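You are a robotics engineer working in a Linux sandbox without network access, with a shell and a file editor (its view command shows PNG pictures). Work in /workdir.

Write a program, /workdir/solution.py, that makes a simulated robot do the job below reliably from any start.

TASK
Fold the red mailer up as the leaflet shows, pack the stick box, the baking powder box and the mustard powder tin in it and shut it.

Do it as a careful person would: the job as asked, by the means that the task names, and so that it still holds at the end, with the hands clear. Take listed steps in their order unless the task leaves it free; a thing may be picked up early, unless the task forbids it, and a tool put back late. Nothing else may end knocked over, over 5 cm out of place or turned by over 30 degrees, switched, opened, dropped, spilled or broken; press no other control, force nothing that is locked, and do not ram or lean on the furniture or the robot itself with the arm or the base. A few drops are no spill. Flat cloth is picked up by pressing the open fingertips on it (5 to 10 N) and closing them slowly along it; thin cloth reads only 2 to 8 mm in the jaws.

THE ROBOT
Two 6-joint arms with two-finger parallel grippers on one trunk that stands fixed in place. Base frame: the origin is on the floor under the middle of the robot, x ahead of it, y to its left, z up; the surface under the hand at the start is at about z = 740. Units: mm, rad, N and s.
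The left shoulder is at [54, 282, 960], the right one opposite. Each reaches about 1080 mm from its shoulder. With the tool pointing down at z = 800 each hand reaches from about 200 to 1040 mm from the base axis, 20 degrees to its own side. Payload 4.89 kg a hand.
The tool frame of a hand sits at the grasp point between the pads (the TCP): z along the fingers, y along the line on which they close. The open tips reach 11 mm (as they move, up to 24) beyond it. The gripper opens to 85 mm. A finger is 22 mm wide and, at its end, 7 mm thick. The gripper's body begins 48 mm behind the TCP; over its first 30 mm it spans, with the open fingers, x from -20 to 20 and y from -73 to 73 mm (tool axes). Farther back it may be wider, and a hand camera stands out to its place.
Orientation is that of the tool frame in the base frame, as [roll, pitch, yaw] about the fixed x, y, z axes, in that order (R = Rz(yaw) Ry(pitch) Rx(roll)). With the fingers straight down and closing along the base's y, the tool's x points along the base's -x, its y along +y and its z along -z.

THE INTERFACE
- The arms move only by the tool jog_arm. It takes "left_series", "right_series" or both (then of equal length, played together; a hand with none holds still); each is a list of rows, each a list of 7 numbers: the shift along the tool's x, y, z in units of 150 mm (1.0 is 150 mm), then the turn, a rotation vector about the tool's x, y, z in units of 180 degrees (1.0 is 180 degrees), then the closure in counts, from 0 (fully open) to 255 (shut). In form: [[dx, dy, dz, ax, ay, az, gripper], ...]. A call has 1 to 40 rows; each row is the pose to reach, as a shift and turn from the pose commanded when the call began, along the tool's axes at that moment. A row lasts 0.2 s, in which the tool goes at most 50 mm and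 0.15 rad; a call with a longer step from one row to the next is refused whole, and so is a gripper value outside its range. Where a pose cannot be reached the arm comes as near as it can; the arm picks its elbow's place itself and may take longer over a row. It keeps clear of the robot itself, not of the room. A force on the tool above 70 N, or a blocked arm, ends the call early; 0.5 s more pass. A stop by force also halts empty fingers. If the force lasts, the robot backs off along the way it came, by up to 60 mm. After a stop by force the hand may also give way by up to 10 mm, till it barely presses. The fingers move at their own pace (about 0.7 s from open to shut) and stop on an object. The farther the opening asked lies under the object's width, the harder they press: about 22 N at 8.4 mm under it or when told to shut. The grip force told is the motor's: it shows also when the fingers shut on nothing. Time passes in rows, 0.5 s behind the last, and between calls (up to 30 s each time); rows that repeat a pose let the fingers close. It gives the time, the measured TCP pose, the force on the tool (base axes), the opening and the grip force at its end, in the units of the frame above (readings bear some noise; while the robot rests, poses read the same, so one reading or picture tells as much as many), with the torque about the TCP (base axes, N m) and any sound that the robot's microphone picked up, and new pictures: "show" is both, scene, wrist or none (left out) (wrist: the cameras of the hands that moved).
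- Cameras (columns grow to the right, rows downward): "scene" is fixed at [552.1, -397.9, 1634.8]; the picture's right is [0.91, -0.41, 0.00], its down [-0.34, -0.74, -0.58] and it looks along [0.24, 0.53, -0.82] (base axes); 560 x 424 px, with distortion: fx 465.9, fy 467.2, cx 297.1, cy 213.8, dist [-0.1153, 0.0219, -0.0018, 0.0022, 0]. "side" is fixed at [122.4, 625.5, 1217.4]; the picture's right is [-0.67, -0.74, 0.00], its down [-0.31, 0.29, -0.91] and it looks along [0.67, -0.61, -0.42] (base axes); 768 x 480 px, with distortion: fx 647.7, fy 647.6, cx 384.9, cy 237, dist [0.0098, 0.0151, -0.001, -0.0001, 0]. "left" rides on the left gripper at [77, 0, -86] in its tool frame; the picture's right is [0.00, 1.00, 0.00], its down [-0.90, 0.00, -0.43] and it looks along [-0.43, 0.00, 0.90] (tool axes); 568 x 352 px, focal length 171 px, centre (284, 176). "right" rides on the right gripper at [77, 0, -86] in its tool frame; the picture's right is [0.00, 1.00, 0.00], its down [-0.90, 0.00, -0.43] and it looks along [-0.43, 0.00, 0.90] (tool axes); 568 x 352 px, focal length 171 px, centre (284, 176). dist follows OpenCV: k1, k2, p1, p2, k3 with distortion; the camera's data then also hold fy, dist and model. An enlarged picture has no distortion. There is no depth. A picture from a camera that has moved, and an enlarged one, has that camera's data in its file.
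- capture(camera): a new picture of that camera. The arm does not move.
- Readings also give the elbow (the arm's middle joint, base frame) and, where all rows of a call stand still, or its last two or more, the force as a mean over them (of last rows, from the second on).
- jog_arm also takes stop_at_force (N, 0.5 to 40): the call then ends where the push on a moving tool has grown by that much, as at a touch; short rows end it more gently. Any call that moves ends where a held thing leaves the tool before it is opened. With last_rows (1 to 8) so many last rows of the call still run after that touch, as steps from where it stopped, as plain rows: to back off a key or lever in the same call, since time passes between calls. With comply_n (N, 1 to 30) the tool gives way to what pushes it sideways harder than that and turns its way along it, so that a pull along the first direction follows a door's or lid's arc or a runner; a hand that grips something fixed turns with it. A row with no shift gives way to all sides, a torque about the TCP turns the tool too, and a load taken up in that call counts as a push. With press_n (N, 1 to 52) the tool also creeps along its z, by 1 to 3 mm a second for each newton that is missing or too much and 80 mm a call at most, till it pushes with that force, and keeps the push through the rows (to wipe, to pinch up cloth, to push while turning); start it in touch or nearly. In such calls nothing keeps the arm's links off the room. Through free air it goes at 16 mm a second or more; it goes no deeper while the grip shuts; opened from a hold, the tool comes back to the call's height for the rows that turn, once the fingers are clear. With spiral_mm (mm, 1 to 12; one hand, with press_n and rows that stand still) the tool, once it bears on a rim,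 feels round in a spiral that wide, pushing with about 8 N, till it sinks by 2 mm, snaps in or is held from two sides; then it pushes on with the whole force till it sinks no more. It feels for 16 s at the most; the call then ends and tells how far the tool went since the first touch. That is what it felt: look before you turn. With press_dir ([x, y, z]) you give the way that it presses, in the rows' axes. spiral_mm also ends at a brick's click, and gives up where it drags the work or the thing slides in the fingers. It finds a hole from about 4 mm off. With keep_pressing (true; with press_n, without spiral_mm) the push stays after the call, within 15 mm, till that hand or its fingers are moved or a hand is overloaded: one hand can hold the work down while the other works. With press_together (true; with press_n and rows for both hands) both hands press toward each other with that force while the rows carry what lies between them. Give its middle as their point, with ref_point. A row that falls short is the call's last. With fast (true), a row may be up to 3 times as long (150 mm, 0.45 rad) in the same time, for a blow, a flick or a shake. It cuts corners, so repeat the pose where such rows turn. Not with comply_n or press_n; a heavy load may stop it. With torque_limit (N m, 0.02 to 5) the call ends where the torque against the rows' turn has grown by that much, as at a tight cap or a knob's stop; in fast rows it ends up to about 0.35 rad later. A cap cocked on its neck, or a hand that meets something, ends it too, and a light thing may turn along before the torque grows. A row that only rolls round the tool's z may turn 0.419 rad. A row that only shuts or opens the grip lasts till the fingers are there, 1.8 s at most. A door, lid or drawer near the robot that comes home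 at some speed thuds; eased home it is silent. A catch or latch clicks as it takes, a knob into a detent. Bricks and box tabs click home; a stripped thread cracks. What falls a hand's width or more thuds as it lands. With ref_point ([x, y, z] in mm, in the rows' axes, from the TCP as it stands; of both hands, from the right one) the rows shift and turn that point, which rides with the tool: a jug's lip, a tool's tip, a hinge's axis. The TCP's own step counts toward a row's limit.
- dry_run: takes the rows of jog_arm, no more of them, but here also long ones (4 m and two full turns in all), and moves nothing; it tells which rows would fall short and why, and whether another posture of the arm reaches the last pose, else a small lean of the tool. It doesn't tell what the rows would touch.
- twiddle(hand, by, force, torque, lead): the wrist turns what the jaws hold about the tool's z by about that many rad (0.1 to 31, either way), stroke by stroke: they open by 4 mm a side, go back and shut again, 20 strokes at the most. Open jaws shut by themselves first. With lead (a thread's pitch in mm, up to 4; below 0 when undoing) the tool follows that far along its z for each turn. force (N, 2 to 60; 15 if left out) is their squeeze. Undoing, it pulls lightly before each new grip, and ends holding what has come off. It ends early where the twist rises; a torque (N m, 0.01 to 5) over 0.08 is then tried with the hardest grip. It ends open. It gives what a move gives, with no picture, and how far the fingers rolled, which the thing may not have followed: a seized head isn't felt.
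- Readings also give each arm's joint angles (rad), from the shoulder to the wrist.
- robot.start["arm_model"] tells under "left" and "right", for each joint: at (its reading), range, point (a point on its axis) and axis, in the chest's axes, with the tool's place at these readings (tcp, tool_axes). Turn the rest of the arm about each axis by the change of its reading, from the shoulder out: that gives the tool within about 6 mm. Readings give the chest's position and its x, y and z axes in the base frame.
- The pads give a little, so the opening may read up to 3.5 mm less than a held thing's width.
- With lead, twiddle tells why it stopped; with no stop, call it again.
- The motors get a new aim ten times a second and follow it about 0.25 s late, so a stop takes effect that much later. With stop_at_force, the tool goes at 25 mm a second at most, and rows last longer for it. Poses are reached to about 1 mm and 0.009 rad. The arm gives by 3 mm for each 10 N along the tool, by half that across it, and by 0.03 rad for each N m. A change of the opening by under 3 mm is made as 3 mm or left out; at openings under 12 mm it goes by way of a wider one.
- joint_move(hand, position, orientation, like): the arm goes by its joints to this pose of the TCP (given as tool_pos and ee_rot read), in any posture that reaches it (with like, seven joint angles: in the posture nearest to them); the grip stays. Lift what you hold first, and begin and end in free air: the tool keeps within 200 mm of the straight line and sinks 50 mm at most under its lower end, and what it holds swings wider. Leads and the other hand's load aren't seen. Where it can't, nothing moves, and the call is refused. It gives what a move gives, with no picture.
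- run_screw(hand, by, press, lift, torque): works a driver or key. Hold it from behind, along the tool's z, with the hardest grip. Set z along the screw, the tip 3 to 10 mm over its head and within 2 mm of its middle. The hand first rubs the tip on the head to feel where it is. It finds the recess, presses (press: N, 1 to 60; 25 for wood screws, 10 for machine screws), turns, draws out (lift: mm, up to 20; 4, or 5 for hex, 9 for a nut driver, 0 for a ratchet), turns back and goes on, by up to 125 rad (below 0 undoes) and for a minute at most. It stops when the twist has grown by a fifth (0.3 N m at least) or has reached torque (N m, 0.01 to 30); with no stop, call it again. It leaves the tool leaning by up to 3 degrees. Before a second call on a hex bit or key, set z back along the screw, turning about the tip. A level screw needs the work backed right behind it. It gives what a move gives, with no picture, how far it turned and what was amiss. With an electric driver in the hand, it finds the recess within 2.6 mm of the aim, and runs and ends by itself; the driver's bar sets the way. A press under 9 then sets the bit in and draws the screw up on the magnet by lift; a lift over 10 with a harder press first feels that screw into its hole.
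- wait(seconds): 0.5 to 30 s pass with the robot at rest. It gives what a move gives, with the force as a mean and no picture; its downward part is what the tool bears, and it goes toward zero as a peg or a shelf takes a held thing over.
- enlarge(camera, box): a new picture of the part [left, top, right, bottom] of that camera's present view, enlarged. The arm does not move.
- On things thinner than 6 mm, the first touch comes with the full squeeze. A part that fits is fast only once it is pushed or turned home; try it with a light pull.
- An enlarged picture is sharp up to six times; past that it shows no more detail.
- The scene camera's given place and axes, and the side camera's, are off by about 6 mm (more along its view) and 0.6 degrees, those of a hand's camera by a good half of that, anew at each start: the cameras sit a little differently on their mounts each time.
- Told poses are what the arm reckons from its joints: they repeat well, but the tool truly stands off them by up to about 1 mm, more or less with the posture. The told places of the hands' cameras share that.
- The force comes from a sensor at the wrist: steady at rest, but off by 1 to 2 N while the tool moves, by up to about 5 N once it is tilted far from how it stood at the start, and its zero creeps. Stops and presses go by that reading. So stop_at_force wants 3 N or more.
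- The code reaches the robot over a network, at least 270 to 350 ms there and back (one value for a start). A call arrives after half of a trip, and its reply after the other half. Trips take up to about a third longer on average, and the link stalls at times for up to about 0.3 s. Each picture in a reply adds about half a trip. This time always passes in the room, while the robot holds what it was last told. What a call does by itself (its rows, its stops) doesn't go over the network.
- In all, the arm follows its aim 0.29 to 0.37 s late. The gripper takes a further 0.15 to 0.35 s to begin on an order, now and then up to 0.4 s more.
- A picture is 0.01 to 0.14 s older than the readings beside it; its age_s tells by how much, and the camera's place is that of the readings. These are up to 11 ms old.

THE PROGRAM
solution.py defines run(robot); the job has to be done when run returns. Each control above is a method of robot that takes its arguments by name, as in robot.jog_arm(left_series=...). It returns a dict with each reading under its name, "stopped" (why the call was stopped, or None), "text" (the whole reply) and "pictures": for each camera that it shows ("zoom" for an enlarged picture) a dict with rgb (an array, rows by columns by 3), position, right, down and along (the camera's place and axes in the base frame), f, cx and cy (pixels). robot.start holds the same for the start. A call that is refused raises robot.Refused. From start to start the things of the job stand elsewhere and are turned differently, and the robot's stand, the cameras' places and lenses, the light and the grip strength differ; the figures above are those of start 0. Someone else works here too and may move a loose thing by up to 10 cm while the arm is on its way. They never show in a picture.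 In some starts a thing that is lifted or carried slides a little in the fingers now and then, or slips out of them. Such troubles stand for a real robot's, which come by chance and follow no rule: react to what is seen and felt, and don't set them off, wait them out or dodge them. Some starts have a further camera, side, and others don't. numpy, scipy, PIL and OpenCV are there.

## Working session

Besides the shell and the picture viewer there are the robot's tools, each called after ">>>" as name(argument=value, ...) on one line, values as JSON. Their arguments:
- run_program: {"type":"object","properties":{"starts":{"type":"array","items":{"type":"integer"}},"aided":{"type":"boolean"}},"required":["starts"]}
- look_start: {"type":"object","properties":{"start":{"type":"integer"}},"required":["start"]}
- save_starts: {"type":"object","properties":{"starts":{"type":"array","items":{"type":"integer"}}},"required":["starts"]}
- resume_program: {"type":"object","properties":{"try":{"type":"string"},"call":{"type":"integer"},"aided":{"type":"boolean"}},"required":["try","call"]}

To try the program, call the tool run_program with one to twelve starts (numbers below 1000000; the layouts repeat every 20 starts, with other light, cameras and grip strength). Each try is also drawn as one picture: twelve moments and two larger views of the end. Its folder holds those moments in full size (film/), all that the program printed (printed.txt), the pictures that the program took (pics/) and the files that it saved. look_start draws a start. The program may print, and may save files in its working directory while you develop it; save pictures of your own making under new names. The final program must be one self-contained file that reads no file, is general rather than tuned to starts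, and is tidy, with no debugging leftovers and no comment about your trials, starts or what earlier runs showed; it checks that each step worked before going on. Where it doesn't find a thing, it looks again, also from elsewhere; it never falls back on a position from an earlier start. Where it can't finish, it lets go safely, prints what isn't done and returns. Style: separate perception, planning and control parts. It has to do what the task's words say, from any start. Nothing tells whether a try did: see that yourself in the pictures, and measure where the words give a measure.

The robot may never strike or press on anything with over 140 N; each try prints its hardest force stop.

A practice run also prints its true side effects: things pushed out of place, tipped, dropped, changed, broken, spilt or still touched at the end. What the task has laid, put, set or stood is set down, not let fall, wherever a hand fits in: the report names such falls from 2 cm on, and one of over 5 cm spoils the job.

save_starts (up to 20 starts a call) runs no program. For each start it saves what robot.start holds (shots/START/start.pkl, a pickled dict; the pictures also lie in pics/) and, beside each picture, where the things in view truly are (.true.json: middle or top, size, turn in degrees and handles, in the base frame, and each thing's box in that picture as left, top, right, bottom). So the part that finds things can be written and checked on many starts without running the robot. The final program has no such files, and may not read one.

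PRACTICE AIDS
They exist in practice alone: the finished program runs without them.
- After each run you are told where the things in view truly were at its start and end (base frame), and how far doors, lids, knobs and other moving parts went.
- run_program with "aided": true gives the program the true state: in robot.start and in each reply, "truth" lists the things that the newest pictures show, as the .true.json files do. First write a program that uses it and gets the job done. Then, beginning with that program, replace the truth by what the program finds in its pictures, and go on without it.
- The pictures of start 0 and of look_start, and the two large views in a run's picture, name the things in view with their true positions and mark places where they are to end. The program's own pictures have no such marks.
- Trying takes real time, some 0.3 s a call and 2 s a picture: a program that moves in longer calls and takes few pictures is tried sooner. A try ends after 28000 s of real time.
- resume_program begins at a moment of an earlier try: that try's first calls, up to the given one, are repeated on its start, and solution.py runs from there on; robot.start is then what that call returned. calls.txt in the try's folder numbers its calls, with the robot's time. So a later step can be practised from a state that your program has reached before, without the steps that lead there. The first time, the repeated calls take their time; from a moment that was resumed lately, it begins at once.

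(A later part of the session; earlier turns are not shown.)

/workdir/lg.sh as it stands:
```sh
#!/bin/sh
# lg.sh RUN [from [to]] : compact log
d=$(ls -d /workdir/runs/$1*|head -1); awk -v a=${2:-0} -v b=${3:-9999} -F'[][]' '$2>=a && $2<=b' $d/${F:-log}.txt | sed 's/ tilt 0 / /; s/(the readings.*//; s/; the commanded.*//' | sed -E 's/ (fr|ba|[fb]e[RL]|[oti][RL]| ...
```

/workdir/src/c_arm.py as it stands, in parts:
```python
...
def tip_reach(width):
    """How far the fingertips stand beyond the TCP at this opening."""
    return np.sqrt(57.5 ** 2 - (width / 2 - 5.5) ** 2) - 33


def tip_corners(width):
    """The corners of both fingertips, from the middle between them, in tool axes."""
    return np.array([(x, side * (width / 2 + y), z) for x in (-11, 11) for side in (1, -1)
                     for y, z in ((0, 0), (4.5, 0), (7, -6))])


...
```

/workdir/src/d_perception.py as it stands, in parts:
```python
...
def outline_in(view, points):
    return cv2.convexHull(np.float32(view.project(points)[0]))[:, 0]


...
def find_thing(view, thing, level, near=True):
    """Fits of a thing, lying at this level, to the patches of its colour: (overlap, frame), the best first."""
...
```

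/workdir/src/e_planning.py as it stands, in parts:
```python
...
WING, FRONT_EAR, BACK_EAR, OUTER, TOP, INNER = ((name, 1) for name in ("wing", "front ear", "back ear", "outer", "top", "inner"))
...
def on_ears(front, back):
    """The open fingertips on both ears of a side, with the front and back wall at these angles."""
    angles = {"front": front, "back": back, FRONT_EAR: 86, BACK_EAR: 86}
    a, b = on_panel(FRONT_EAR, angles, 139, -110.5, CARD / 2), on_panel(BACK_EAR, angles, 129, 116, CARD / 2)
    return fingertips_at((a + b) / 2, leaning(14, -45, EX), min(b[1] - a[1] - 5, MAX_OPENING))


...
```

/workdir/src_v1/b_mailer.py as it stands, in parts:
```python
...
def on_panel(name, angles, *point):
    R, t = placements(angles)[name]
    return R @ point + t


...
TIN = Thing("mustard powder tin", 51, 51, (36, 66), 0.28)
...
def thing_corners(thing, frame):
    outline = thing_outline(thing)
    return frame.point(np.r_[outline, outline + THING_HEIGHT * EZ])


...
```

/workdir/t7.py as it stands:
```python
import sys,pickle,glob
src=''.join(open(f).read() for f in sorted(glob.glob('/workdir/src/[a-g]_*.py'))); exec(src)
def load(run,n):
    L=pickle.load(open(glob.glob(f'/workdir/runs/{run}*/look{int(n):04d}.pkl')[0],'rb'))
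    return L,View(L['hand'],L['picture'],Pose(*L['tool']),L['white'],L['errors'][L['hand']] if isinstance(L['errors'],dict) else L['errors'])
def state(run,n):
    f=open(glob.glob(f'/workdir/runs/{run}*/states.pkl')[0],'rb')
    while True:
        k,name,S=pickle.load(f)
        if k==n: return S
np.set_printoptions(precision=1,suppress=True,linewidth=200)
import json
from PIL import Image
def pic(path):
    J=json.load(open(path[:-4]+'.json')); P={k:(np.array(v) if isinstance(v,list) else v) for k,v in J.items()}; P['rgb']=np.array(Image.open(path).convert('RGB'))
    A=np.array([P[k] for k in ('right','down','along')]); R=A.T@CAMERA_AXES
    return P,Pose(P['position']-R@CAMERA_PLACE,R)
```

```bash
cd /workdir; ./lg.sh 062_start2 170 420 | cut -c1-190
```

```text
[172] LOOK l sup 0.86 mis 0.011 0.4s at [523.3 -0.2 -87.7] err [-1.7 0.8 0.3] fr=68/68 ba=62/63 li=13/11 feR=84/85 beR=83/83 wR=42/42 feL=-5 
[172] > crease -1 130
[177] > crease -1 130
[184] LOOK l sup 0.83 mis 0.013 0.6s at [523.5 -0.4 -87.6] err [-1.5 0.6 0.4] fr=68/68 ba=64/65 li=12 feR=84/85 beR=83/83 wR=43/42 feL=86 beL=83/83 
[184] ===== fold the side walls
[184] > fold_side 1
[184] > hold_down left inside 40 120
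[192] LOOK r sup 0.78 mis 0.000 0.5s at [524.5 -1.2 -88.1] err [-0.5 -0.2 -0.1] fr=67/68 ba=64/65 li=12/11 feR=84/85 beR=82/83 wR=41 feL=85/85 beL=83/83 
[192] > pry right ('inner', 1) 1
[203] LOOK r sup 0.84 mis 0.002 0.5s at [524.8 -1.1 -88. ] err [-1.2 -0.1 -0. ] fr=68/68 ba=64/65 li=12/11 feR=84/85 beR=82/83 tR=12 iR=60 wR=41 feL=85/85 beL=83/82 
[206] pinch inner wall 2.8 [-0.8 -0.3 -0.6]
[211] LOOK r sup 0.80 mis 0.000 0.5s at [524.9 -1.1 -88. ] err [-1.1 0.9 -0. ] fr=68/68 ba=64/65 li=12/11 feR=84/85 beR=82/83 oR=37/38 tR=6 iR=37 wR=41 feL=84/85 beL=83/82 
[214] > hold_ears -1
[218] LOOK l sup 0.82 mis 0.012 0.6s at [524.1 1.2 -87.8] err [-1.9 1.2 0.2] fr=68/68 ba=63/65 li=13/11 tR=7/9 iR=116/116 wR=42/42 feL=85 beL=83 
[230] LOOK l sup 0.82 mis 0.009 0.6s at [523.4 2.3 -87.7] err [-1.6 1.3 0.3] fr=78/78 ba=59/60 li=12/11 tR=7/9 iR=116/116 wR=42/42 feL=84/84 beL=82 
[241] pinch doubled wall 9.1 [2.1 -2.1 2.6]
[247] heard: click, click
[255] LOOK r sup 0.66 mis 0.002 0.7s at [525.8 3.8 -89.2] err [-0.2 0.8 -0.2] fr=82/91 li=10/8 wR=35/34 feL=86/85 beL=83/82 
[255] > fold_side -1
[255] > hold_wall 1
[258] pinch side wall 9.4 [-0.4 -0.2 -0.3]
[260] LOOK l sup 0.83 mis 0.000 0.7s at [525.8 4.6 -88.9] err [-0.2 0.6 0.1] li=9/8 wR=35/34 feL=85 beL=83 
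[260] > pry left ('inner', 1) -1
[271] LOOK l sup 0.82 mis 0.000 0.6s at [525.5 4.6 -89. ] err [-1.5 0.6 0. ] li=9/8 wR=35/34 feL=85 beL=83 tL=12 iL=-8 
[271] TROUBLE pry a flap didn't come up
[271] TROUBLE fold_side a flap didn't come up
[271] > recover
[277] LOOK r sup 0.78 mis 0.001 0.8s at [526.2 4.8 -89.3] err [-0.8 0.8 -0.3] li=9/8 wR=35/34 feL=84 beL=83 tL=12 iL=-6 
[277] ===== fold the side walls
[277] > fold_side 1
[277] > fold_side -1
[277] > hold_wall 1
[280] pinch side wall 9.4 [-0.6 -0.2 0.2]
[282] LOOK l sup 0.84 mis 0.000 0.6s at [525.9 6.2 -89.1] err [-1.1 1.2 -0.1] li=9/8 wR=34/34 feL=85 beL=83 tL=11 iL=-6 
[282] > pry left ('inner', 1) -1
[293] LOOK l sup 0.75 mis 0.001 0.6s at [525.7 6.2 -89.1] err [-1.3 1.2 -0.1] li=9/8 wR=35/34 feL=85 beL=82 tL=12 iL=62 
[296] pinch inner wall 2.8 [-0.6 -5.6 0.5]
[301] LOOK l sup 0.76 mis 0.014 0.6s at [525.6 6.2 -89. ] err [-1.4 1.2 0. ] li=8/8 wR=35/35 feL=85 beL=83 oL=38 tL=7 iL=36/4 
[307] pinch doubled wall 18.9 [4.1 -7.4 19.2]
[307] TROUBLE fold_side the fingers missed the doubled wall
[307] > recover
[316] LOOK r sup 0.71 mis 0.023 1.0s at [526.2 6.6 -89.6] err [-0.8 0.6 -0.6] li=10/8/86 wR=34/35 tL=7 iL=117 
[316] ===== fold the side walls
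[316] > fold_side 1
[316] > fold_side -1
[316] > hold_wall 1
[319] pinch side wall 9.4 [0.1 -0.3 -0.8]
[321] LOOK l sup 0.71 mis 0.109 0.6s at [525.5 8.3 -89.1] err [-0.5 1.3 -0.1] li=9/8/86/94 wR=35/35 tL=8 iL=118 
[323] LOOK l sup 0.83 mis 0.076 0.5s at [525.5 7.5 -89.1] err [-0.5 0.5 -0.1] li=9/8/86/94 wR=35/35 tL=7 iL=117/37 
[325] LOOK l sup 0.67 mis 0.120 0.6s at [527.5 8.3 -89.2] err [1.5 1.3 -0.2] li=9/8/86/94 wR=35/35 tL=7 iL=117 
[327] LOOK l sup 0.71 mis 0.106 0.6s at [525.9 7.7 -89. ] err [-0.1 0.7 -0. ] li=10/8/86/94 wR=35/35 tL=7 iL=117 
[329] LOOK l sup 0.71 mis 0.096 0.5s at [525.4 8.4 -89. ] err [-0.6 1.4 0. ] ba=86/88 li=11/8/86/94 wR=35/35 tL=7 iL=117/37 
[331] LOOK l sup 0.61 mis 0.099 0.5s at [525.3 7.3 -89.1] err [-0.7 0.3 -0.1] li=10/8/86/94 wR=35/35 tL=7 iL=117 
[331] TROUBLE fold_side the mailer isn't to be made out
[331] > recover
[337] LOOK r sup 0.70 mis 0.003 1.1s at [525.8 8.3 -89.5] err [-0.2 1.3 -0.5] li=10/8/85/95 wR=35/35 oL=75 tL=7 iL=117 
[337] ===== fold the side walls
[337] > fold_side 1
[337] > fold_side -1
[337] > hold_wall 1
[340] pinch side wall 9.4 [-0.8 0.2 -0.1]
[342] LOOK l sup 0.64 mis 0.106 0.7s at [525.8 9.5 -89.3] err [-1.2 0.5 0.7] li=9/8/85/96 wR=35/35 oL=75 tL=7 iL=117 
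[344] LOOK l sup 0.71 mis 0.043 0.6s at [526.1 8.8 -89.4] err [-0.9 -0.2 0.6] li=9/8/84/96 wR=36/35 oL=75 tL=7 iL=117/37 
[350] pinch doubled wall 18.9 [6.8 -7.2 23.1]
[350] TROUBLE fold_side the fingers missed the doubled wall
[350] > recover
[359] LOOK r sup 0.77 mis 0.007 1.0s at [526.4 9.5 -89.8] err [-0.6 1.5 0.2] li=10/8/83/96 wR=35/35 oL=69 tL=7 iL=115 
```

```bash
cd /workdir; awk -F'[][]' '$2>=260 && $2<=312' runs/062_start2/calls_log.txt | sed -E 's/\.0,/,/g; s/  +/ /g; s/ (oR|tR|iR|feR|beR|li|fr|ba|wR|feL|beL)=[0-9]+//g' | cut -c1-200
```

```text
[261] l 18 [-253.2 -9.6 84.3] F [ 1.2 -0. 0.8] w 0.0 [527, 4, 742.0] -89.0 0
[262] l 2 [-253.2 -10.2 30.7] F [1. 0.2 0.7] w 0.0 [526, 4, 742.0] -89.0 0
[263] l 11 [-253.4 -10.1 23.8] F [0.9 0.3 1.3] w 0.0 [527, 4, 742.0] -89.0 0
[264] l 4 6 [-247.6 -9.9 23.6] F [-0.5 0.4 0.4] w 0.0 [527, 3, 742.0] -89.0 0
[265] l 4 10 [-245. -9.4 23.9] F [-6.5 0.6 0.9] w 0.0 [527, 1, 742.0] -89.0 0
[266] l 22 10 [-240.6 -9.5 46.1] F [-7.7 -0.5 1.1] w 0.0 [527, 0, 742.0] -89.0 0 tL=9 iL=10
[267] l 12 [-252.2 -10.4 76.6] F [ 1.2 -0. 0.8] w 0.0 [526, 4, 742.0] -89.0 0
[268] l 37 [-135.5 -9.5 62.4] F [ 0.4 -0. 0.6] w 0.0 [527, 4, 742.0] -89.0 0
[269] l 14 [-228.2 -9.7 134.5] F [ 1.2 0.3 -0.2] w 0.0 [527, 4, 742.0] -89.0 0
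[270] l 18 [-166.5 10.3 252.3] F [ 1.7 -1.4 -0.6] w 85.0 [527, 4, 742.0] -89.0 0
[272] r 2 [ 96.3 -18.3 62.1] F [ 0.2 0.2 -0.6] w 24.5 [527, 4, 741.0] -89.0 0
[273] r 2 [ 95.9 -57.9 130.2] F [ 0.1 -0. -0.6] w 24.5 [527, 4, 741.0] -89.0 0
[274] r 2 [ 96. -92.8 191.5] F [ 0.7 -0.1 -1.1] w 24.5 [527, 4, 741.0] -89.0 0
[275] l 10 [-476. -68.4 338.9] F [1.5 0.2 0.4] w 85.0 [527, 4, 741.0] -89.0 0
[276] r 10 [165. 4. 251.7] F [-0.8 0.7 -2.6] w 85.0 [527, 4, 741.0] -89.0 0
[278] r 10 [ 94.8 -47.8 113.3] F [ 0.5 -0.7 -0.2] w 30.4 [527, 4, 741.0] -89.0 0
[279] r 3 [ 95.1 -17.7 62.4] F [ 0.3 -0.4 -0.3] w 30.4 [527, 4, 741.0] -89.0 0
[280] r 2 [ 94.9 -17.7 62.2] F [ 0.2 -0.6 0.2] w 9.4 [527, 5, 742.0] -89.0 0
[281] l 10 [-166.5 8. 251.7] F [ 1.2 -2.2 0.2] w 85.0 [527, 5, 742.0] -89.0 0
[283] l 18 [-252.9 -9.5 84.2] F [1.9 0.3 0.9] w 0.0 [527, 5, 742.0] -89.0 0
[284] l 2 [-253.3 -10.6 30.2] F [ 1. -0. 0.8] w 0.0 [527, 5, 742.0] -89.0 0
[285] l 11 [-253.3 -10.2 23.4] F [1. 0.1 1.1] w 0.0 [527, 5, 742.0] -89.0 0
[286] l 4 6 [-247.2 -9.9 23.7] F [-1.3 0.1 0.3] w 0.0 [527, 4, 742.0] -89.0 0
[287] l 4 10 [-244.9 -8.7 23.9] F [-6.8 0.4 0.6] w 0.0 [527, 3, 742.0] -89.0 0
[288] l 22 10 [-240. -9.3 46.1] F [-7.8 -0.7 1.9] w 0.0 [527, 2, 742.0] -89.0 0 tL=11 iL=11
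[289] l 12 [-252.9 -10.2 76.6] F [ 2.1 0.2 -0.3] w 0.0 [527, 5, 742.0] -89.0 0 tL=8
[290] l 37 [-135.5 -10.3 63. ] F [0. 0.4 1.2] w 0.0 [527, 5, 742.0] -89.0 0 oL=6 tL=125 iL=14
[291] l 14 [-228.1 -10.4 134. ] F [ 1.1 -0.1 -0.6] w 0.0 [527, 5, 742.0] -89.0 0 iL=6
[292] l 18 [-166.8 9. 252.2] F [ 0.8 -1.5 0.1] w 85.0 [527, 5, 742.0] -89.0 0
[294] l 10 [-200. -8.5 108.1] F [ 0.8 -0.3 0.4] w 40.2 [527, 5, 742.0] -89.0 0 tL=63 iL=6
[295] l 3 [-188.3 -7.4 64. ] F [ 1.1 -0.8 0.5] w 40.2 [527, 5, 742.0] -89.0 0 tL=63 iL=6
[296] l 2 [-186.9 -7.7 64.6] F [ 5.6 -0.7 0.5] w 2.8 [527, 7, 742.0] -89.0 0 tL=63 iL=11
[297] l 13 [-147.5 -7.8 122.8] F [ 2.7 -0.3 -1.4] w 2.8 [526, 7, 744.0] -89.0 1 oL=46 tL=36
[298] l 2 [-147.4 -7.7 122.6] F [ 1.5 -0.2 0.6] w 50.0 [527, 5, 742.0] -89.0 0 oL=36 tL=42
[299] l 2 [-149.6 -8.3 167.7] F [ 1.4 -0.1 0. ] w 50.0 [527, 5, 742.0] -89.0 0 tL=42
[300] l 11 [-166. 9.8 252.3] F [ 1.5 -1.7 -0.4] w 85.0 [527, 5, 742.0] -89.0 0
[302] l 11 [-215.3 6.2 85.3] F [ 0.7 -4.1 -0.9] w 49.7 [527, 5, 742.0] -89.0 0 oL=35 tL=42
[303] l 7 [-145.7 6.2 70.5] F [ 0.7 -3.9 -1.3] w 50.0 [527, 5, 742.0] -89.0 0 oL=49 tL=79 iL=7
[304] l 16 [-80.7 6.2 79.1] F [ 1.1 -0.4 5. ] w 38.8 [527, 5, 741.0] -89.0 0 oL=89 tL=98 iL=16
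[305] l 12 [-91.1 5.2 63.5] F [ 5.5 -0. 10.2] w 19.2 [527, 5, 742.0] -89.0 0 oL=89 tL=98 iL=64
[306] l 1 [-92.1 4.5 63.4] F [10.2 3.7 18.1] w 19.2 [526, 6, 742.0] -89.0 0 oL=89 tL=97 iL=64
[307] l 2 [-92.1 4.3 63.4] F [ 7.5 4. 19.2] w 18.9 [526, 6, 741.0] -89.0 0 oL=89 tL=97 iL=65
[308] l 2 [-91.6 4.2 63.9] F [ 1.7 -0.2 2.7] w 55.6 [527, 5, 742.0] -89.0 0 oL=87 tL=85 iL=49
[309] l 6 [-93.7 3.6 135.2] F [1.6 0.5 1.2] w 55.6 [527, 5, 742.0] -89.0 0 tL=56 iL=38
[310] l 2 [-94.2 -25.5 198.8] F [1.2 0.4 1.4] w 55.6 [527, 5, 742.0] -89.0 0 iL=38
[311] r 2 [ 96. -17.6 62.4] F [-0.2 -0.5 -0.6] w 24.5 [527, 6, 741.0] -89.0 0 iL=38
[312] r 2 [ 95.9 -57.5 131.1] F [-0.1 -0.4 -1. ] w 24.5 [527, 6, 741.0] -89.0 0 iL=38
```

View /workdir/runs/062_start2/film.png

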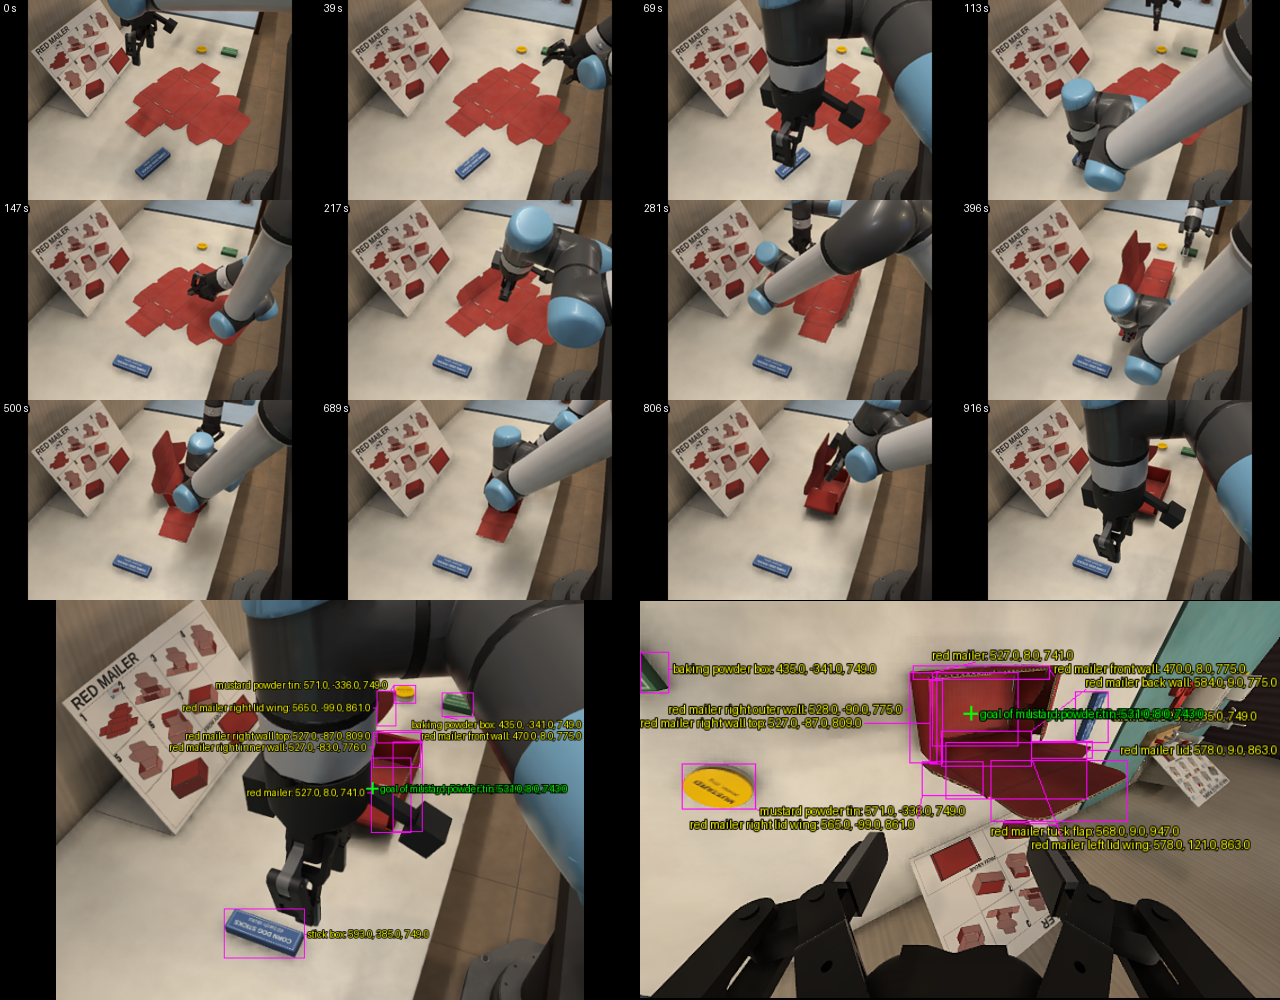

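```bash
cd /workdir; cat > pr.sh <<'E'
#!/bin/sh
# pr.sh RUN : pry details
for d in /workdir/runs/$1*; do echo "## $(basename $d)"; grep -E "^\[[0-9]+\] > pry" $d/log.txt | while read l; do n=$(echo "$l" | cut -d']' -f1 | tr -d '['); 
case "$l" in *inner*) k='(o|t|i)[RL]';; *wing*) k='w[RL]';; *) k='fr';; esac
echo "$l :" $(awk -F'[][]' -v a=$((n+4)) -v b=$((n+10)) '$2>=a && $2<=b' $d/calls_log.txt | python3 -c "
import sys,re
for l in sys.stdin:
    m=re.match(r'\[\d+\] \w (\d+) (\d*) *\[(.*?)\] F \[(.*?)\]',l); F=[round(float(x)) for x in m[4].split()]
    if int(m[1])>5: print('|',m[1],m[2],'F',*F,*[x[0] for x in re.findall(r'\b(($k)=-?\d+)',l) if not 87<=int(x[0].split('=')[1])<=94])
"); done; done
E
chmod +x pr.sh; ./pr.sh 059; ./pr.sh 062
```

```text
## 059_start0
## 059_start1
[80] > pry right front 1 1 : | 26 22 F 1 -19 2 fr=23 | 12 F -1 1 -2 fr=18 | 35 F 0 -3 0 fr=120 | 11 F 0 0 -2 fr=61
[121] > pry right ('wing', 1) 1 1 : | 22 14 F 11 1 2 wR=23 | 12 F 0 0 -1 wR=21 | 29 F 2 0 0 wR=103 | 11 F 0 -1 -2 wR=52 | 18 F -1 0 -2 wR=52
## 059_start2
[69] > pry right front 1 1 : | 11 F 0 -1 2 | 26 22 F 1 -19 4 fr=26 | 11 F 0 0 0 fr=19 | 34 F 0 -4 0 fr=122
[102] > pry right ('wing', 1) 1 1 : | 22 14 F 11 -2 2 wR=23 | 12 F 0 0 0 wR=21 | 29 F 2 -1 0 wR=105 | 11 F 0 0 0 wR=53 | 18 F 0 1 -3 wR=53
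## 059_start4
[60] > pry right front -1 1 : | 26 22 F -1 -18 2 fr=22 | 12 F 0 0 0 fr=7 | 35 F 0 -4 1 fr=119 | 11 F 0 0 0 fr=60
[101] > pry right ('wing', 1) 1 1 : | 22 14 F 11 -2 3 wR=24 | 11 F -1 0 0 wR=21 | 29 F 2 -1 0 wR=104 | 11 F 0 0 -1 wR=52 | 18 F 0 0 -1 wR=52
[189] > pry right ('inner', 1) 1 : | 22 10 F 9 -2 2 tR=9 iR=10 | 13 F -1 -1 0 iR=12 | 37 F 2 0 1 oR=5 tR=11 iR=132 | 14 F 0 -1 -1 iR=68 | 18 F 0 -1 0
[261] > pry left ('inner', 1) -1 : | 22 10 F -7 0 1 tL=9 iL=9 | 12 F 0 0 0 tL=5 iL=5 | 37 F -1 0 1 oL=5 tL=21 iL=124 | 14 F 0 0 -1 iL=63 | 18 F 0 0 1
## 062_start0
[73] > pry right front -1 1 : | 26 22 F 0 -18 2 fr=21 | 12 F 0 1 1 fr=19 | 35 F 0 -4 0 fr=121 | 11 F 0 0 -1 fr=62
[103] > pry right ('wing', 1) 1 1 : | 22 14 F 10 0 2 wR=24 | 11 F -1 0 0 wR=21 | 29 F 1 1 1 wR=105 | 11 F 0 0 0 wR=56 | 18 F -2 0 1 wR=56
[191] > pry right ('inner', 1) 1 : | 22 10 F 7 2 1 tR=10 iR=10 | 12 F 0 0 0 iR=12 | 37 F 2 0 1 oR=5 tR=9 iR=136 | 14 F 0 0 0 iR=70 | 18 F -2 -1 1
[247] > pry left ('inner', 1) -1 : | 22 10 F -8 0 1 tR=83 iR=97 tL=10 iL=10 | 12 F 1 0 0 tR=83 iR=97 iL=5 | 37 F -1 0 1 tR=83 iR=97 oL=5 tL=18 iL=127 | 14 F 1 0 -1 tR=83 iR=97 iL=64 | 18 F 1 0 -1 tR=83 iR=97
## 062_start1
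[81] > pry right front 1 1 : | 26 22 F 1 -18 1 fr=22 | 12 F 0 0 -1 fr=18 | 35 F 0 -4 0 fr=120 | 11 F 0 0 -1 fr=61
[111] > pry right ('wing', 1) 1 1 : | 22 14 F 11 1 2 wR=23 | 12 F 0 0 -1 wR=20 | 29 F 2 1 -1 wR=104 | 11 F 0 -1 -1 wR=52 | 18 F -1 -1 -2 wR=52
[199] > pry right ('inner', 1) 1 : | 22 10 F 6 -2 0 tR=9 iR=9 | 13 F 0 -1 0 iR=8 | 37 F 2 0 0 oR=5 tR=17 iR=128 | 14 F 0 0 -2 tR=7 iR=65 | 18 F 0 -1 -2
[260] > pry left ('inner', 1) -1 : | 22 10 F -8 1 1 tL=9 iL=9 | 12 F 0 0 0 iL=7 | 37 F -1 1 1 oL=5 tL=16 iL=129 | 14 F 0 0 0 iL=66 | 18 F -1 1 0
## 062_start2
[71] > pry right front 1 1 : | 11 F 0 0 1 | 26 22 F 0 -19 4 fr=26 | 11 F 0 0 0 fr=19 | 34 F 1 -3 0 fr=121
[104] > pry right ('wing', 1) 1 1 : | 22 14 F 11 -2 2 wR=23 | 12 F 0 0 0 wR=21 | 29 F 1 0 0 wR=104 | 11 F 0 0 -1 wR=52 | 18 F -1 1 -2 wR=52
[192] > pry right ('inner', 1) 1 : | 22 10 F 7 0 1 tR=9 iR=9 | 13 F 0 0 0 iR=11 | 37 F 1 0 0 oR=4 tR=11 iR=133 | 14 F 1 0 0 iR=68 | 18 F 0 1 -3
[260] > pry left ('inner', 1) -1 : | 22 10 F -8 0 1 tL=9 iL=10 | 12 F 1 0 1 | 37 F 0 0 1 | 14 F 1 0 0 | 18 F 2 -1 -1
[282] > pry left ('inner', 1) -1 : | 22 10 F -8 -1 2 tL=11 iL=11 | 12 F 2 0 0 tL=8 | 37 F 0 0 1 oL=6 tL=125 iL=14 | 14 F 1 0 -1 iL=6 | 18 F 1 -2 0
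## 062_start5
[66] > pry left front 1 1 : | 11 F 0 1 1 | 26 22 F 1 -19 4 fr=26 | 11 F 0 0 0 fr=18 | 34 F 1 -3 0 fr=121
[98] > pry right ('wing', 1) 1 1 : | 22 14 F 10 0 2 wR=24 | 12 F 0 0 0 wR=22 | 29 F 2 0 0 wR=106 | 11 F 0 0 0 wR=54 | 18 F 1 0 0 wR=54
[186] > pry right ('inner', 1) 1 : | 22 10 F 6 0 0 tR=9 iR=9 | 13 F 0 0 0 iR=12 | 37 F 1 0 0 oR=5 tR=11 iR=134 | 14 F 0 0 0 iR=69 | 18 F 1 -1 0
[243] > pry left ('inner', 1) -1 : | 22 10 F -8 0 1 tL=9 iL=9 | 12 F 0 0 0 iL=5 | 37 F -2 0 1 oL=5 tL=18 iL=127 | 14 F 0 0 0 iL=65 | 18 F 0 -1 -1
```

```bash
cd /workdir; for s in 0 1 2 5; do echo "## $s"; grep -E "heard" runs/062_start$s/log.txt | tr '\n' ' '; echo; grep -E "^\[[0-9]+\] [lr] [46] (12|40|48) " runs/062_start$s/calls_log.txt | sed -E 's/\.0,/,/g; s/  +/ /g; s/ (o[RL]|feR|beR|li|fr|ba|w[RL]|feL|beL)=[0-9]+//g; s/\[[0-9]+, .*\] -?[0-9.]+ 0//' | cut -c1-200; done; echo; grep -oE "^\[[0-9]+\]|t[RL]=[0-9]+" runs/062_start0/calls_log.txt | tr '\n' ' ' | sed 's/ \[/\n[/g' | awk '{k=$2 $3; if (k!=p && $2!="") printf "%s ", $0; p=k}' | cut -c1-1500
```

```text
## 0
[235] heard: click, click [278] heard: click, click 
[232] r 4 12 [95.5 2.5 34.5] F [-1.4 0.2 7.1] w 15.5  tR=56 iR=121
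[233] r 4 12 [95.2 2.6 34. ] F [-1.4 -2.3 12.3] w 9.2  tR=60 iR=120
[234] r 6 40 [95. 2.7 33.3] F [ 2.4 -5.1 39.2] w 9.2  tR=64 iR=116
[235] r 6 40 [93.9 2.3 30.6] F [-0.6 -6. 40.3] w 16.4  tR=84 iR=96
[275] l 4 12 [-94.4 2.2 33.3] F [ 1.5 1.5 10.6] w 15.3  tR=82 iR=98 tL=52 iL=122
[276] l 4 12 [-95.7 2.1 33. ] F [-1.8 -0.1 13.2] w 9.2  tR=82 iR=98 tL=59 iL=121
[277] l 6 40 [-95.6 2.2 32.5] F [-5.1 -4.1 40.5] w 9.2  tR=82 iR=98 tL=61 iL=119
[278] l 6 40 [-94. 2.1 28.9] F [-0.1 -5.7 40.1] w 16.4  tR=82 iR=98 tL=94 iL=86
## 1
[246] heard: click, click [292] heard: click, click 
[240] r 4 12 [94.8 2.2 33.5] F [-3.6 -2.8 14. ] w 15.2  tR=54 iR=122
[241] r 4 12 [95. 2.2 33.2] F [-2.3 -1.8 13.2] w 9.2  tR=59 iR=121
[242] r 6 40 [95.2 2.2 31.6] F [ 2.2 -5.8 44.1] w 9.2  tR=69 iR=111
[243] r 6 40 [94.7 1.9 30.8] F [ 2.5 -6.1 39.2] w 16.4  tR=72 iR=107
[244] r 4 12 [95.2 2.3 31.8] F [ 0.9 -0.4 13.1] w 16.4  tR=71 iR=108
[245] r 4 12 [95.4 2.4 32. ] F [-0.1 0. 8.1] w 9.2  tR=70 iR=110
[246] r 6 48 [95. 2.3 30.3] F [ 3.1 -5.1 44.7] w 9.2  tR=81 iR=99
[247] r 6 48 [94.4 2.2 28.8] F [-0.6 -4.1 46.6] w 16.4  tR=94 iR=86
[289] l 4 12 [-94.6 2.3 34.2] F [0.2 0.1 9.9] w 15.2  tR=92 iR=89 tL=55 iL=120
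[290] l 4 12 [-95.8 2.5 33.9] F [-1. 1. 11.6] w 9.2  tR=92 iR=89 tL=59 iL=121
[291] l 6 40 [-95.8 2.6 33.4] F [-5.1 -2. 40.1] w 9.2  tR=92 iR=89 tL=61 iL=118
[292] l 6 40 [-93.6 2.3 29.9] F [-1.3 -4. 39.8] w 16.0  tR=92 iR=89 tL=92 iL=88
## 2
[247] heard: click, click 
[244] r 4 12 [94.4 1.3 33.6] F [-1.2 -4. 12.3] w 15.0  tR=53 iR=122
[245] r 4 12 [95.5 1.3 32.9] F [-0.5 -3.8 11.2] w 9.1  tR=58 iR=122
[246] r 6 40 [95.6 1.4 32.4] F [ 7.3 -7. 37.8] w 9.1  tR=60 iR=119
[247] r 6 40 [93.9 1.6 28.9] F [ 1.8 -6.4 38.5] w 16.1  tR=92 iR=89
## 5
[230] heard: click, click [274] heard: click, click 
[227] r 4 12 [95.5 1.9 34.7] F [-3. -0.3 5.9] w 15.2  tR=54 iR=123
[228] r 4 12 [95.8 1.9 34.1] F [-0.3 -0.5 11.9] w 9.1  tR=58 iR=121
[229] r 6 40 [95.8 2. 33.6] F [ 2.6 -3.3 33.5] w 9.1  tR=61 iR=119
[230] r 6 40 [94.7 1.9 30.1] F [-0.4 -5.7 39. ] w 16.0  tR=92 iR=88
[271] l 4 12 [-94.1 1.7 32.2] F [ 3.7 -2.1 10.4] w 15.2  tR=90 iR=91 tL=69 iL=107
[272] l 4 12 [-95.3 1.6 32.4] F [-2.3 -1.3 10.1] w 9.1  tR=90 iR=91 tL=69 iL=111
[273] l 6 40 [-95.2 1.7 32.4] F [-5.8 -3.5 41.2] w 9.1  tR=90 iR=91 tL=69 iL=111
[274] l 6 40 [-93.6 1.3 29.3] F [-0.8 -2.9 40.1] w 16.0  tR=90 iR=91 tL=94 iL=87

[197] tR=10 [199] tR=9 [212] tR=4 [213] tR=7 [226] tR=38 [227] tR=45 [228] tR=48 [229] tR=57 [230] tR=54 [232] tR=56 [233] tR=60 [234] tR=64 [235] tR=84 [236] tR=85 [237] tR=84 [252] tR=83 [253] tR=83 tL=10 [254] tR=83 [255] tR=83 tL=18 [256] tR=83 [259] tR=83 tL=8 [262] tR=82 tL=5 [263] tR=82 tL=6 [265] tR=82 [267] tR=82 tL=6 [268] tR=82 tL=12 [269] tR=82 tL=16 [270] tR=82 tL=26 [271] tR=82 tL=37 [272] tR=82 tL=52 [273] tR=82 tL=46 [274] tR=82 tL=48 [275] tR=82 tL=52 [276] tR=82 tL=59 [277] tR=82 tL=61 [278] tR=82 tL=94 [280] tR=82 tL=93 [282] tR=82 [285] tR=82 tL=93 [290] tR=82 [292] tR=81 [294] tR=81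 tL=93 [297] tL=93 [299] tR=81 tL=93 [302] tR=81 tL=92 [304] tL=92 [314] tR=81 tL=92 [315] tR=81 tL=91 [319] tL=91 [328] tR=81 tL=91 [330] tL=91 [331] tR=81 tL=91 [333] tR=80 [334] tR=80 tL=91 [340] tR=80 [341] tR=80 tL=91 [345] tR=80 tL=91 [347] tR=80 [355] tR=80 tL=91 [357] tR=80 [358] tR=80 tL=91 [365] tL=91 [367] tR=80 tL=91 [372] tR=80 [380] tR=80 tL=91 [382] tR=80 [383] tR=80 tL=91 [389] tL=91 [397] tL=90 [398] tR=80 tL=90 
```

```bash
cd /workdir; F=calls_log W=120 ./lg.sh 062_start1 359 384; python3 - <<'E'
exec(open('t7.py').read())
L,v=load('062_start1',399)
im=L['picture']['rgb'].copy()
for o,f in find_thing(v,TIN,743):
    print(o,f.origin); cv2.polylines(im,[np.int32(outline_in(v,thing_corners(TIN,f)))],True,(255,255,255),1)
Image.fromarray(im).resize((1136,704)).save('/tmp/v.png')
E
```

```text
[360] r 11 [330. 109.3 150.4] F [-0.3 -0.2 0. ] w 85.2 [534, -1, 741] -88.0 0 li=-32 tu=40
[362] r 18 [334.5 76.2 68.7] F [-0.5 0.8 -0.3] w 85.2 [534, -1, 741] -88.0 0 li=-32 tu=40
[364] r 10 [335.1 75.7 54.3] F [-0.6 -0.2 -0.7] w 85.2 [534, -1, 741] -88.0 0 li=-32 tu=40
[365] r 4 [335.3 75.9 19.2] F [0.1 -0.4 -0.4] w 85.2 [534, -1, 741] -88.0 0 li=-32 tu=40
[366] r 2 [335. 75.9 22.4] F [-0.2 0.3 -0.5] w 75.2 [534, -1, 741] -88.0 0 li=-32 tu=40
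[367] r 18 [285.9 13.5 46.9] F [0.9 0.1 0. ] w 24.0 [534, -1, 741] -88.0 0 li=-32 tu=40
[368] r 11 [204.9 -90.1 47.9] F [0.1 0.4 -0.5] w 0.0 [534, -1, 741] -88.0 0 li=-32
[369] r 2 [205. -89.6 118.1] F [0.1 -0.1 -0.6] w 0.0 [534, -1, 741] -88.0 0 li=-32 tu=40
[370] r 10 [164.3 1.9 252.5] F [0.1 -0.7 -1.6] w 84.8 [534, -1, 741] -88.0 0 li=-32 tu=40
[372] r 10 [-0. 37.4 219.2] F [0.8 0.6 -0.6] w 84.8 [534, -1, 741] -88.0 0 li=-32 tu=40
[375] r 11 [331.7 109.2 150.2] F [0.6 0.2 -0.5] w 84.8 [534, -1, 741] -88.0 0 li=-32 tu=40
[377] r 18 [313.7 49.8 69.8] F [0.2 0.5 -0.6] w 84.8 [534, -1, 741] -88.0 0 li=-32 tu=40
[379] r 10 [313.8 49.5 53.7] F [0.4 -0.1 -0.6] w 84.8 [534, -1, 741] -88.0 0 li=-32 tu=40
[380] r 4 [313.7 49.7 18.9] F [-0.4 -0.2 -0.7] w 84.8 [534, -1, 741] -88.0 0 li=-32 tu=40
[381] r 2 [313.8 49.4 22.3] F [0.2 -0.3 -0.4] w 75.2 [534, -1, 741] -88.0 0 li=-32 tu=40
[382] r 18 [204.5 -89.1 47.6] F [-0.1 0.1 -1.2] w 75.2 [534, -1, 741] -88.0 0 li=-32
[383] l 10 [-166.8 11.8 252.5] F [-0.2 1.2 1. ] w 85.2 [534, -1, 741] -88.0 0 tu=40
0.651301900070373 [521.7 -32.  743. ]
0.3278221208665906 [678.1 170.8 743. ]
0.3163383545770568 [ 689.2 -176.   743. ]
```

View /tmp/v.png

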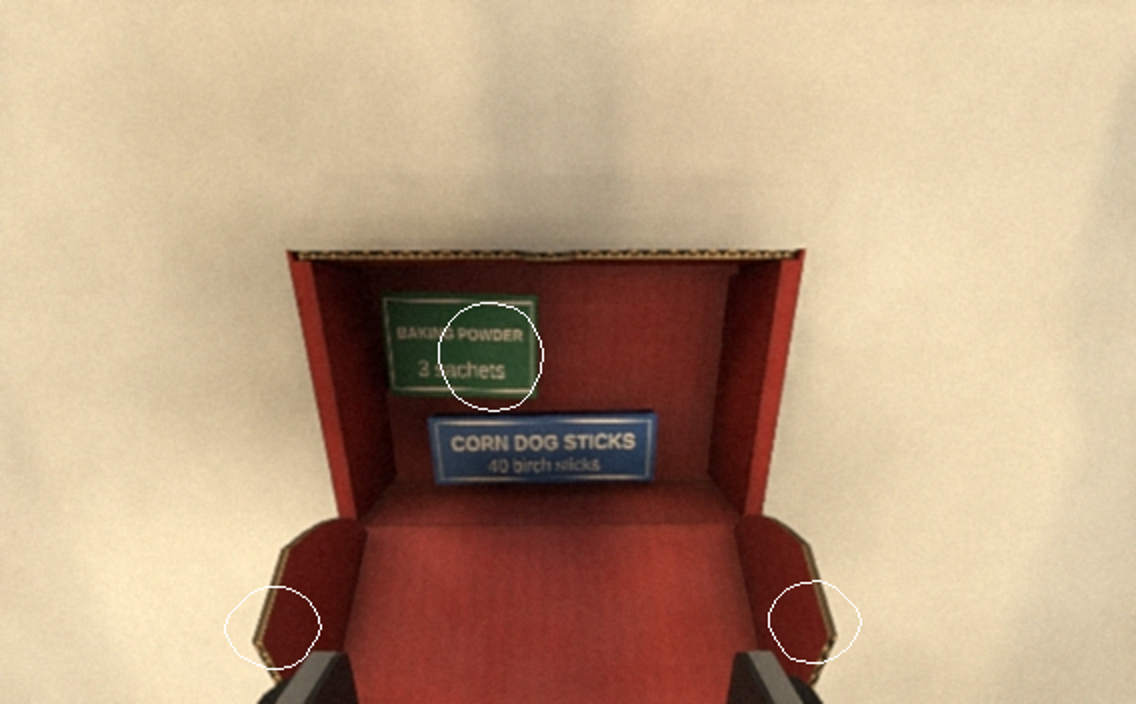

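```bash
cd /workdir; cat > he.sh <<'E'
#!/bin/sh
for d in /workdir/runs/$1*; do echo "## $(basename $d)"; grep -E "^\[[0-9]+\] [lr] (2 8|6 20|[0-9]+ 9|[0-9]+ 21) " $d/calls_log.txt | python3 -c "
import sys,re
for l in sys.stdin:
    m=re.match(r'\[(\d+)\] \w (\d+) (\d*) *\[(.*?)\] F \[(.*?)\] w (\S+)',l); F=[round(float(x)) for x in m[5].split()]; p=[round(float(x)) for x in m[4].split()]
    print('|',*(p if int(m[3])>15 else p[2:]),'F',F[2],'w',round(float(m[6])),*[x for x in re.findall(r'\b(?:fr|ba)=\d+',l)],end=' ' if int(m[3])<15 else ' ['+m[1]+']\n')
"; done
E
chmod +x he.sh; ./he.sh 059_start4; ./he.sh 062; python3 - <<'E'
exec(open('t7.py').read())
for f,b in ((68,65),(74,71),(79,77),(85,84),(90,90)):
    p=on_ears(f,b); A={"front": f, "back": b, FRONT_EAR: 86, BACK_EAR: 86}
    print(f,b,p.p,round(p.width,1), on_panel(FRONT_EAR,A,139,-110.5,1.5), on_panel(BACK_EAR,A,129,116,1.5), (p.p+tip_reach(p.width)*p.R[:,2]+tip_corners(p.width)@p.R.T)[[0,3,6,9]].round().tolist())
print(on_ears(90,90).R)
E
```

```text
## 059_start4
| 85 F 2 w 70 | 85 F 2 w 56 | 85 F 3 w 43 | 80 F 6 w 30 | -102 2 70 F 12 w 34 [223]
| 84 F 3 w 52 | 82 F 6 w 45 | 82 F 6 w 38 | 81 F 8 w 27 | -102 2 77 F 16 w 29 [235]
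## 062_start0
| 88 F 2 w 68 | 87 F 1 w 55 | 87 F 0 w 42 | 87 F 0 w 31 | -102 1 74 F 7 w 34 [225]
## 062_start1
| 86 F 2 w 69 | 86 F 3 w 56 | 86 F 3 w 43 | 84 F 4 w 29 | -102 1 76 F 15 w 33 [233]
## 062_start2
| 86 F 3 w 70 | 86 F 2 w 56 | 87 F 2 w 42 | 86 F 1 w 30 | -102 1 71 F 10 w 32 fr=92 [226]
| 84 F 3 w 66 | 85 F 3 w 54 | 84 F 8 w 42 | 83 F 5 w 30 | -101 2 74 F 14 w 32 [238]
## 062_start5
| 85 F 1 w 69 | 85 F 1 w 56 | 85 F 2 w 42 | 84 F 5 w 30 | -101 2 76 F 15 w 32 [220]
68 65 [99.8  5.3 80.8] 81.9 [ 98.1 -36.   68. ] [97.4 50.9 69.8] [[87.0, -33.0, 64.0], [87.0, 47.0, 78.0], [109.0, -33.0, 60.0], [109.0, 48.0, 74.0]]
74 71 [100.6   4.4  83.6] 68.0 [ 98.1 -29.2  65.5] [97.4 43.8 68.8] [[87.0, -27.0, 63.0], [87.0, 40.0, 75.0], [109.0, -26.0, 59.0], [109.0, 41.0, 71.0]]
79 77 [101.1   3.1  84.4] 55.6 [ 98.1 -23.7  62.9] [97.4 36.8 67.1] [[87.0, -21.0, 62.0], [87.0, 34.0, 72.0], [109.0, -20.0, 58.0], [109.0, 34.0, 68.0]]
85 84 [101.6   1.9  83.4] 41.5 [ 98.1 -17.5  59.1] [97.4 29.  64.2] [[87.0, -15.0, 60.0], [87.0, 26.0, 67.0], [109.0, -14.0, 56.0], [109.0, 26.0, 63.0]]
90 90 [101.8   0.9  81.2] 30.2 [ 98.1 -12.6  55.5] [97.4 22.6 61. ] [[87.0, -10.0, 57.0], [87.0, 20.0, 63.0], [109.0, -10.0, 54.0], [109.0, 20.0, 59.0]]
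[[ 1.  -0.  -0.2]
 [ 0.  -1.   0.2]
 [-0.2 -0.2 -1. ]]
```

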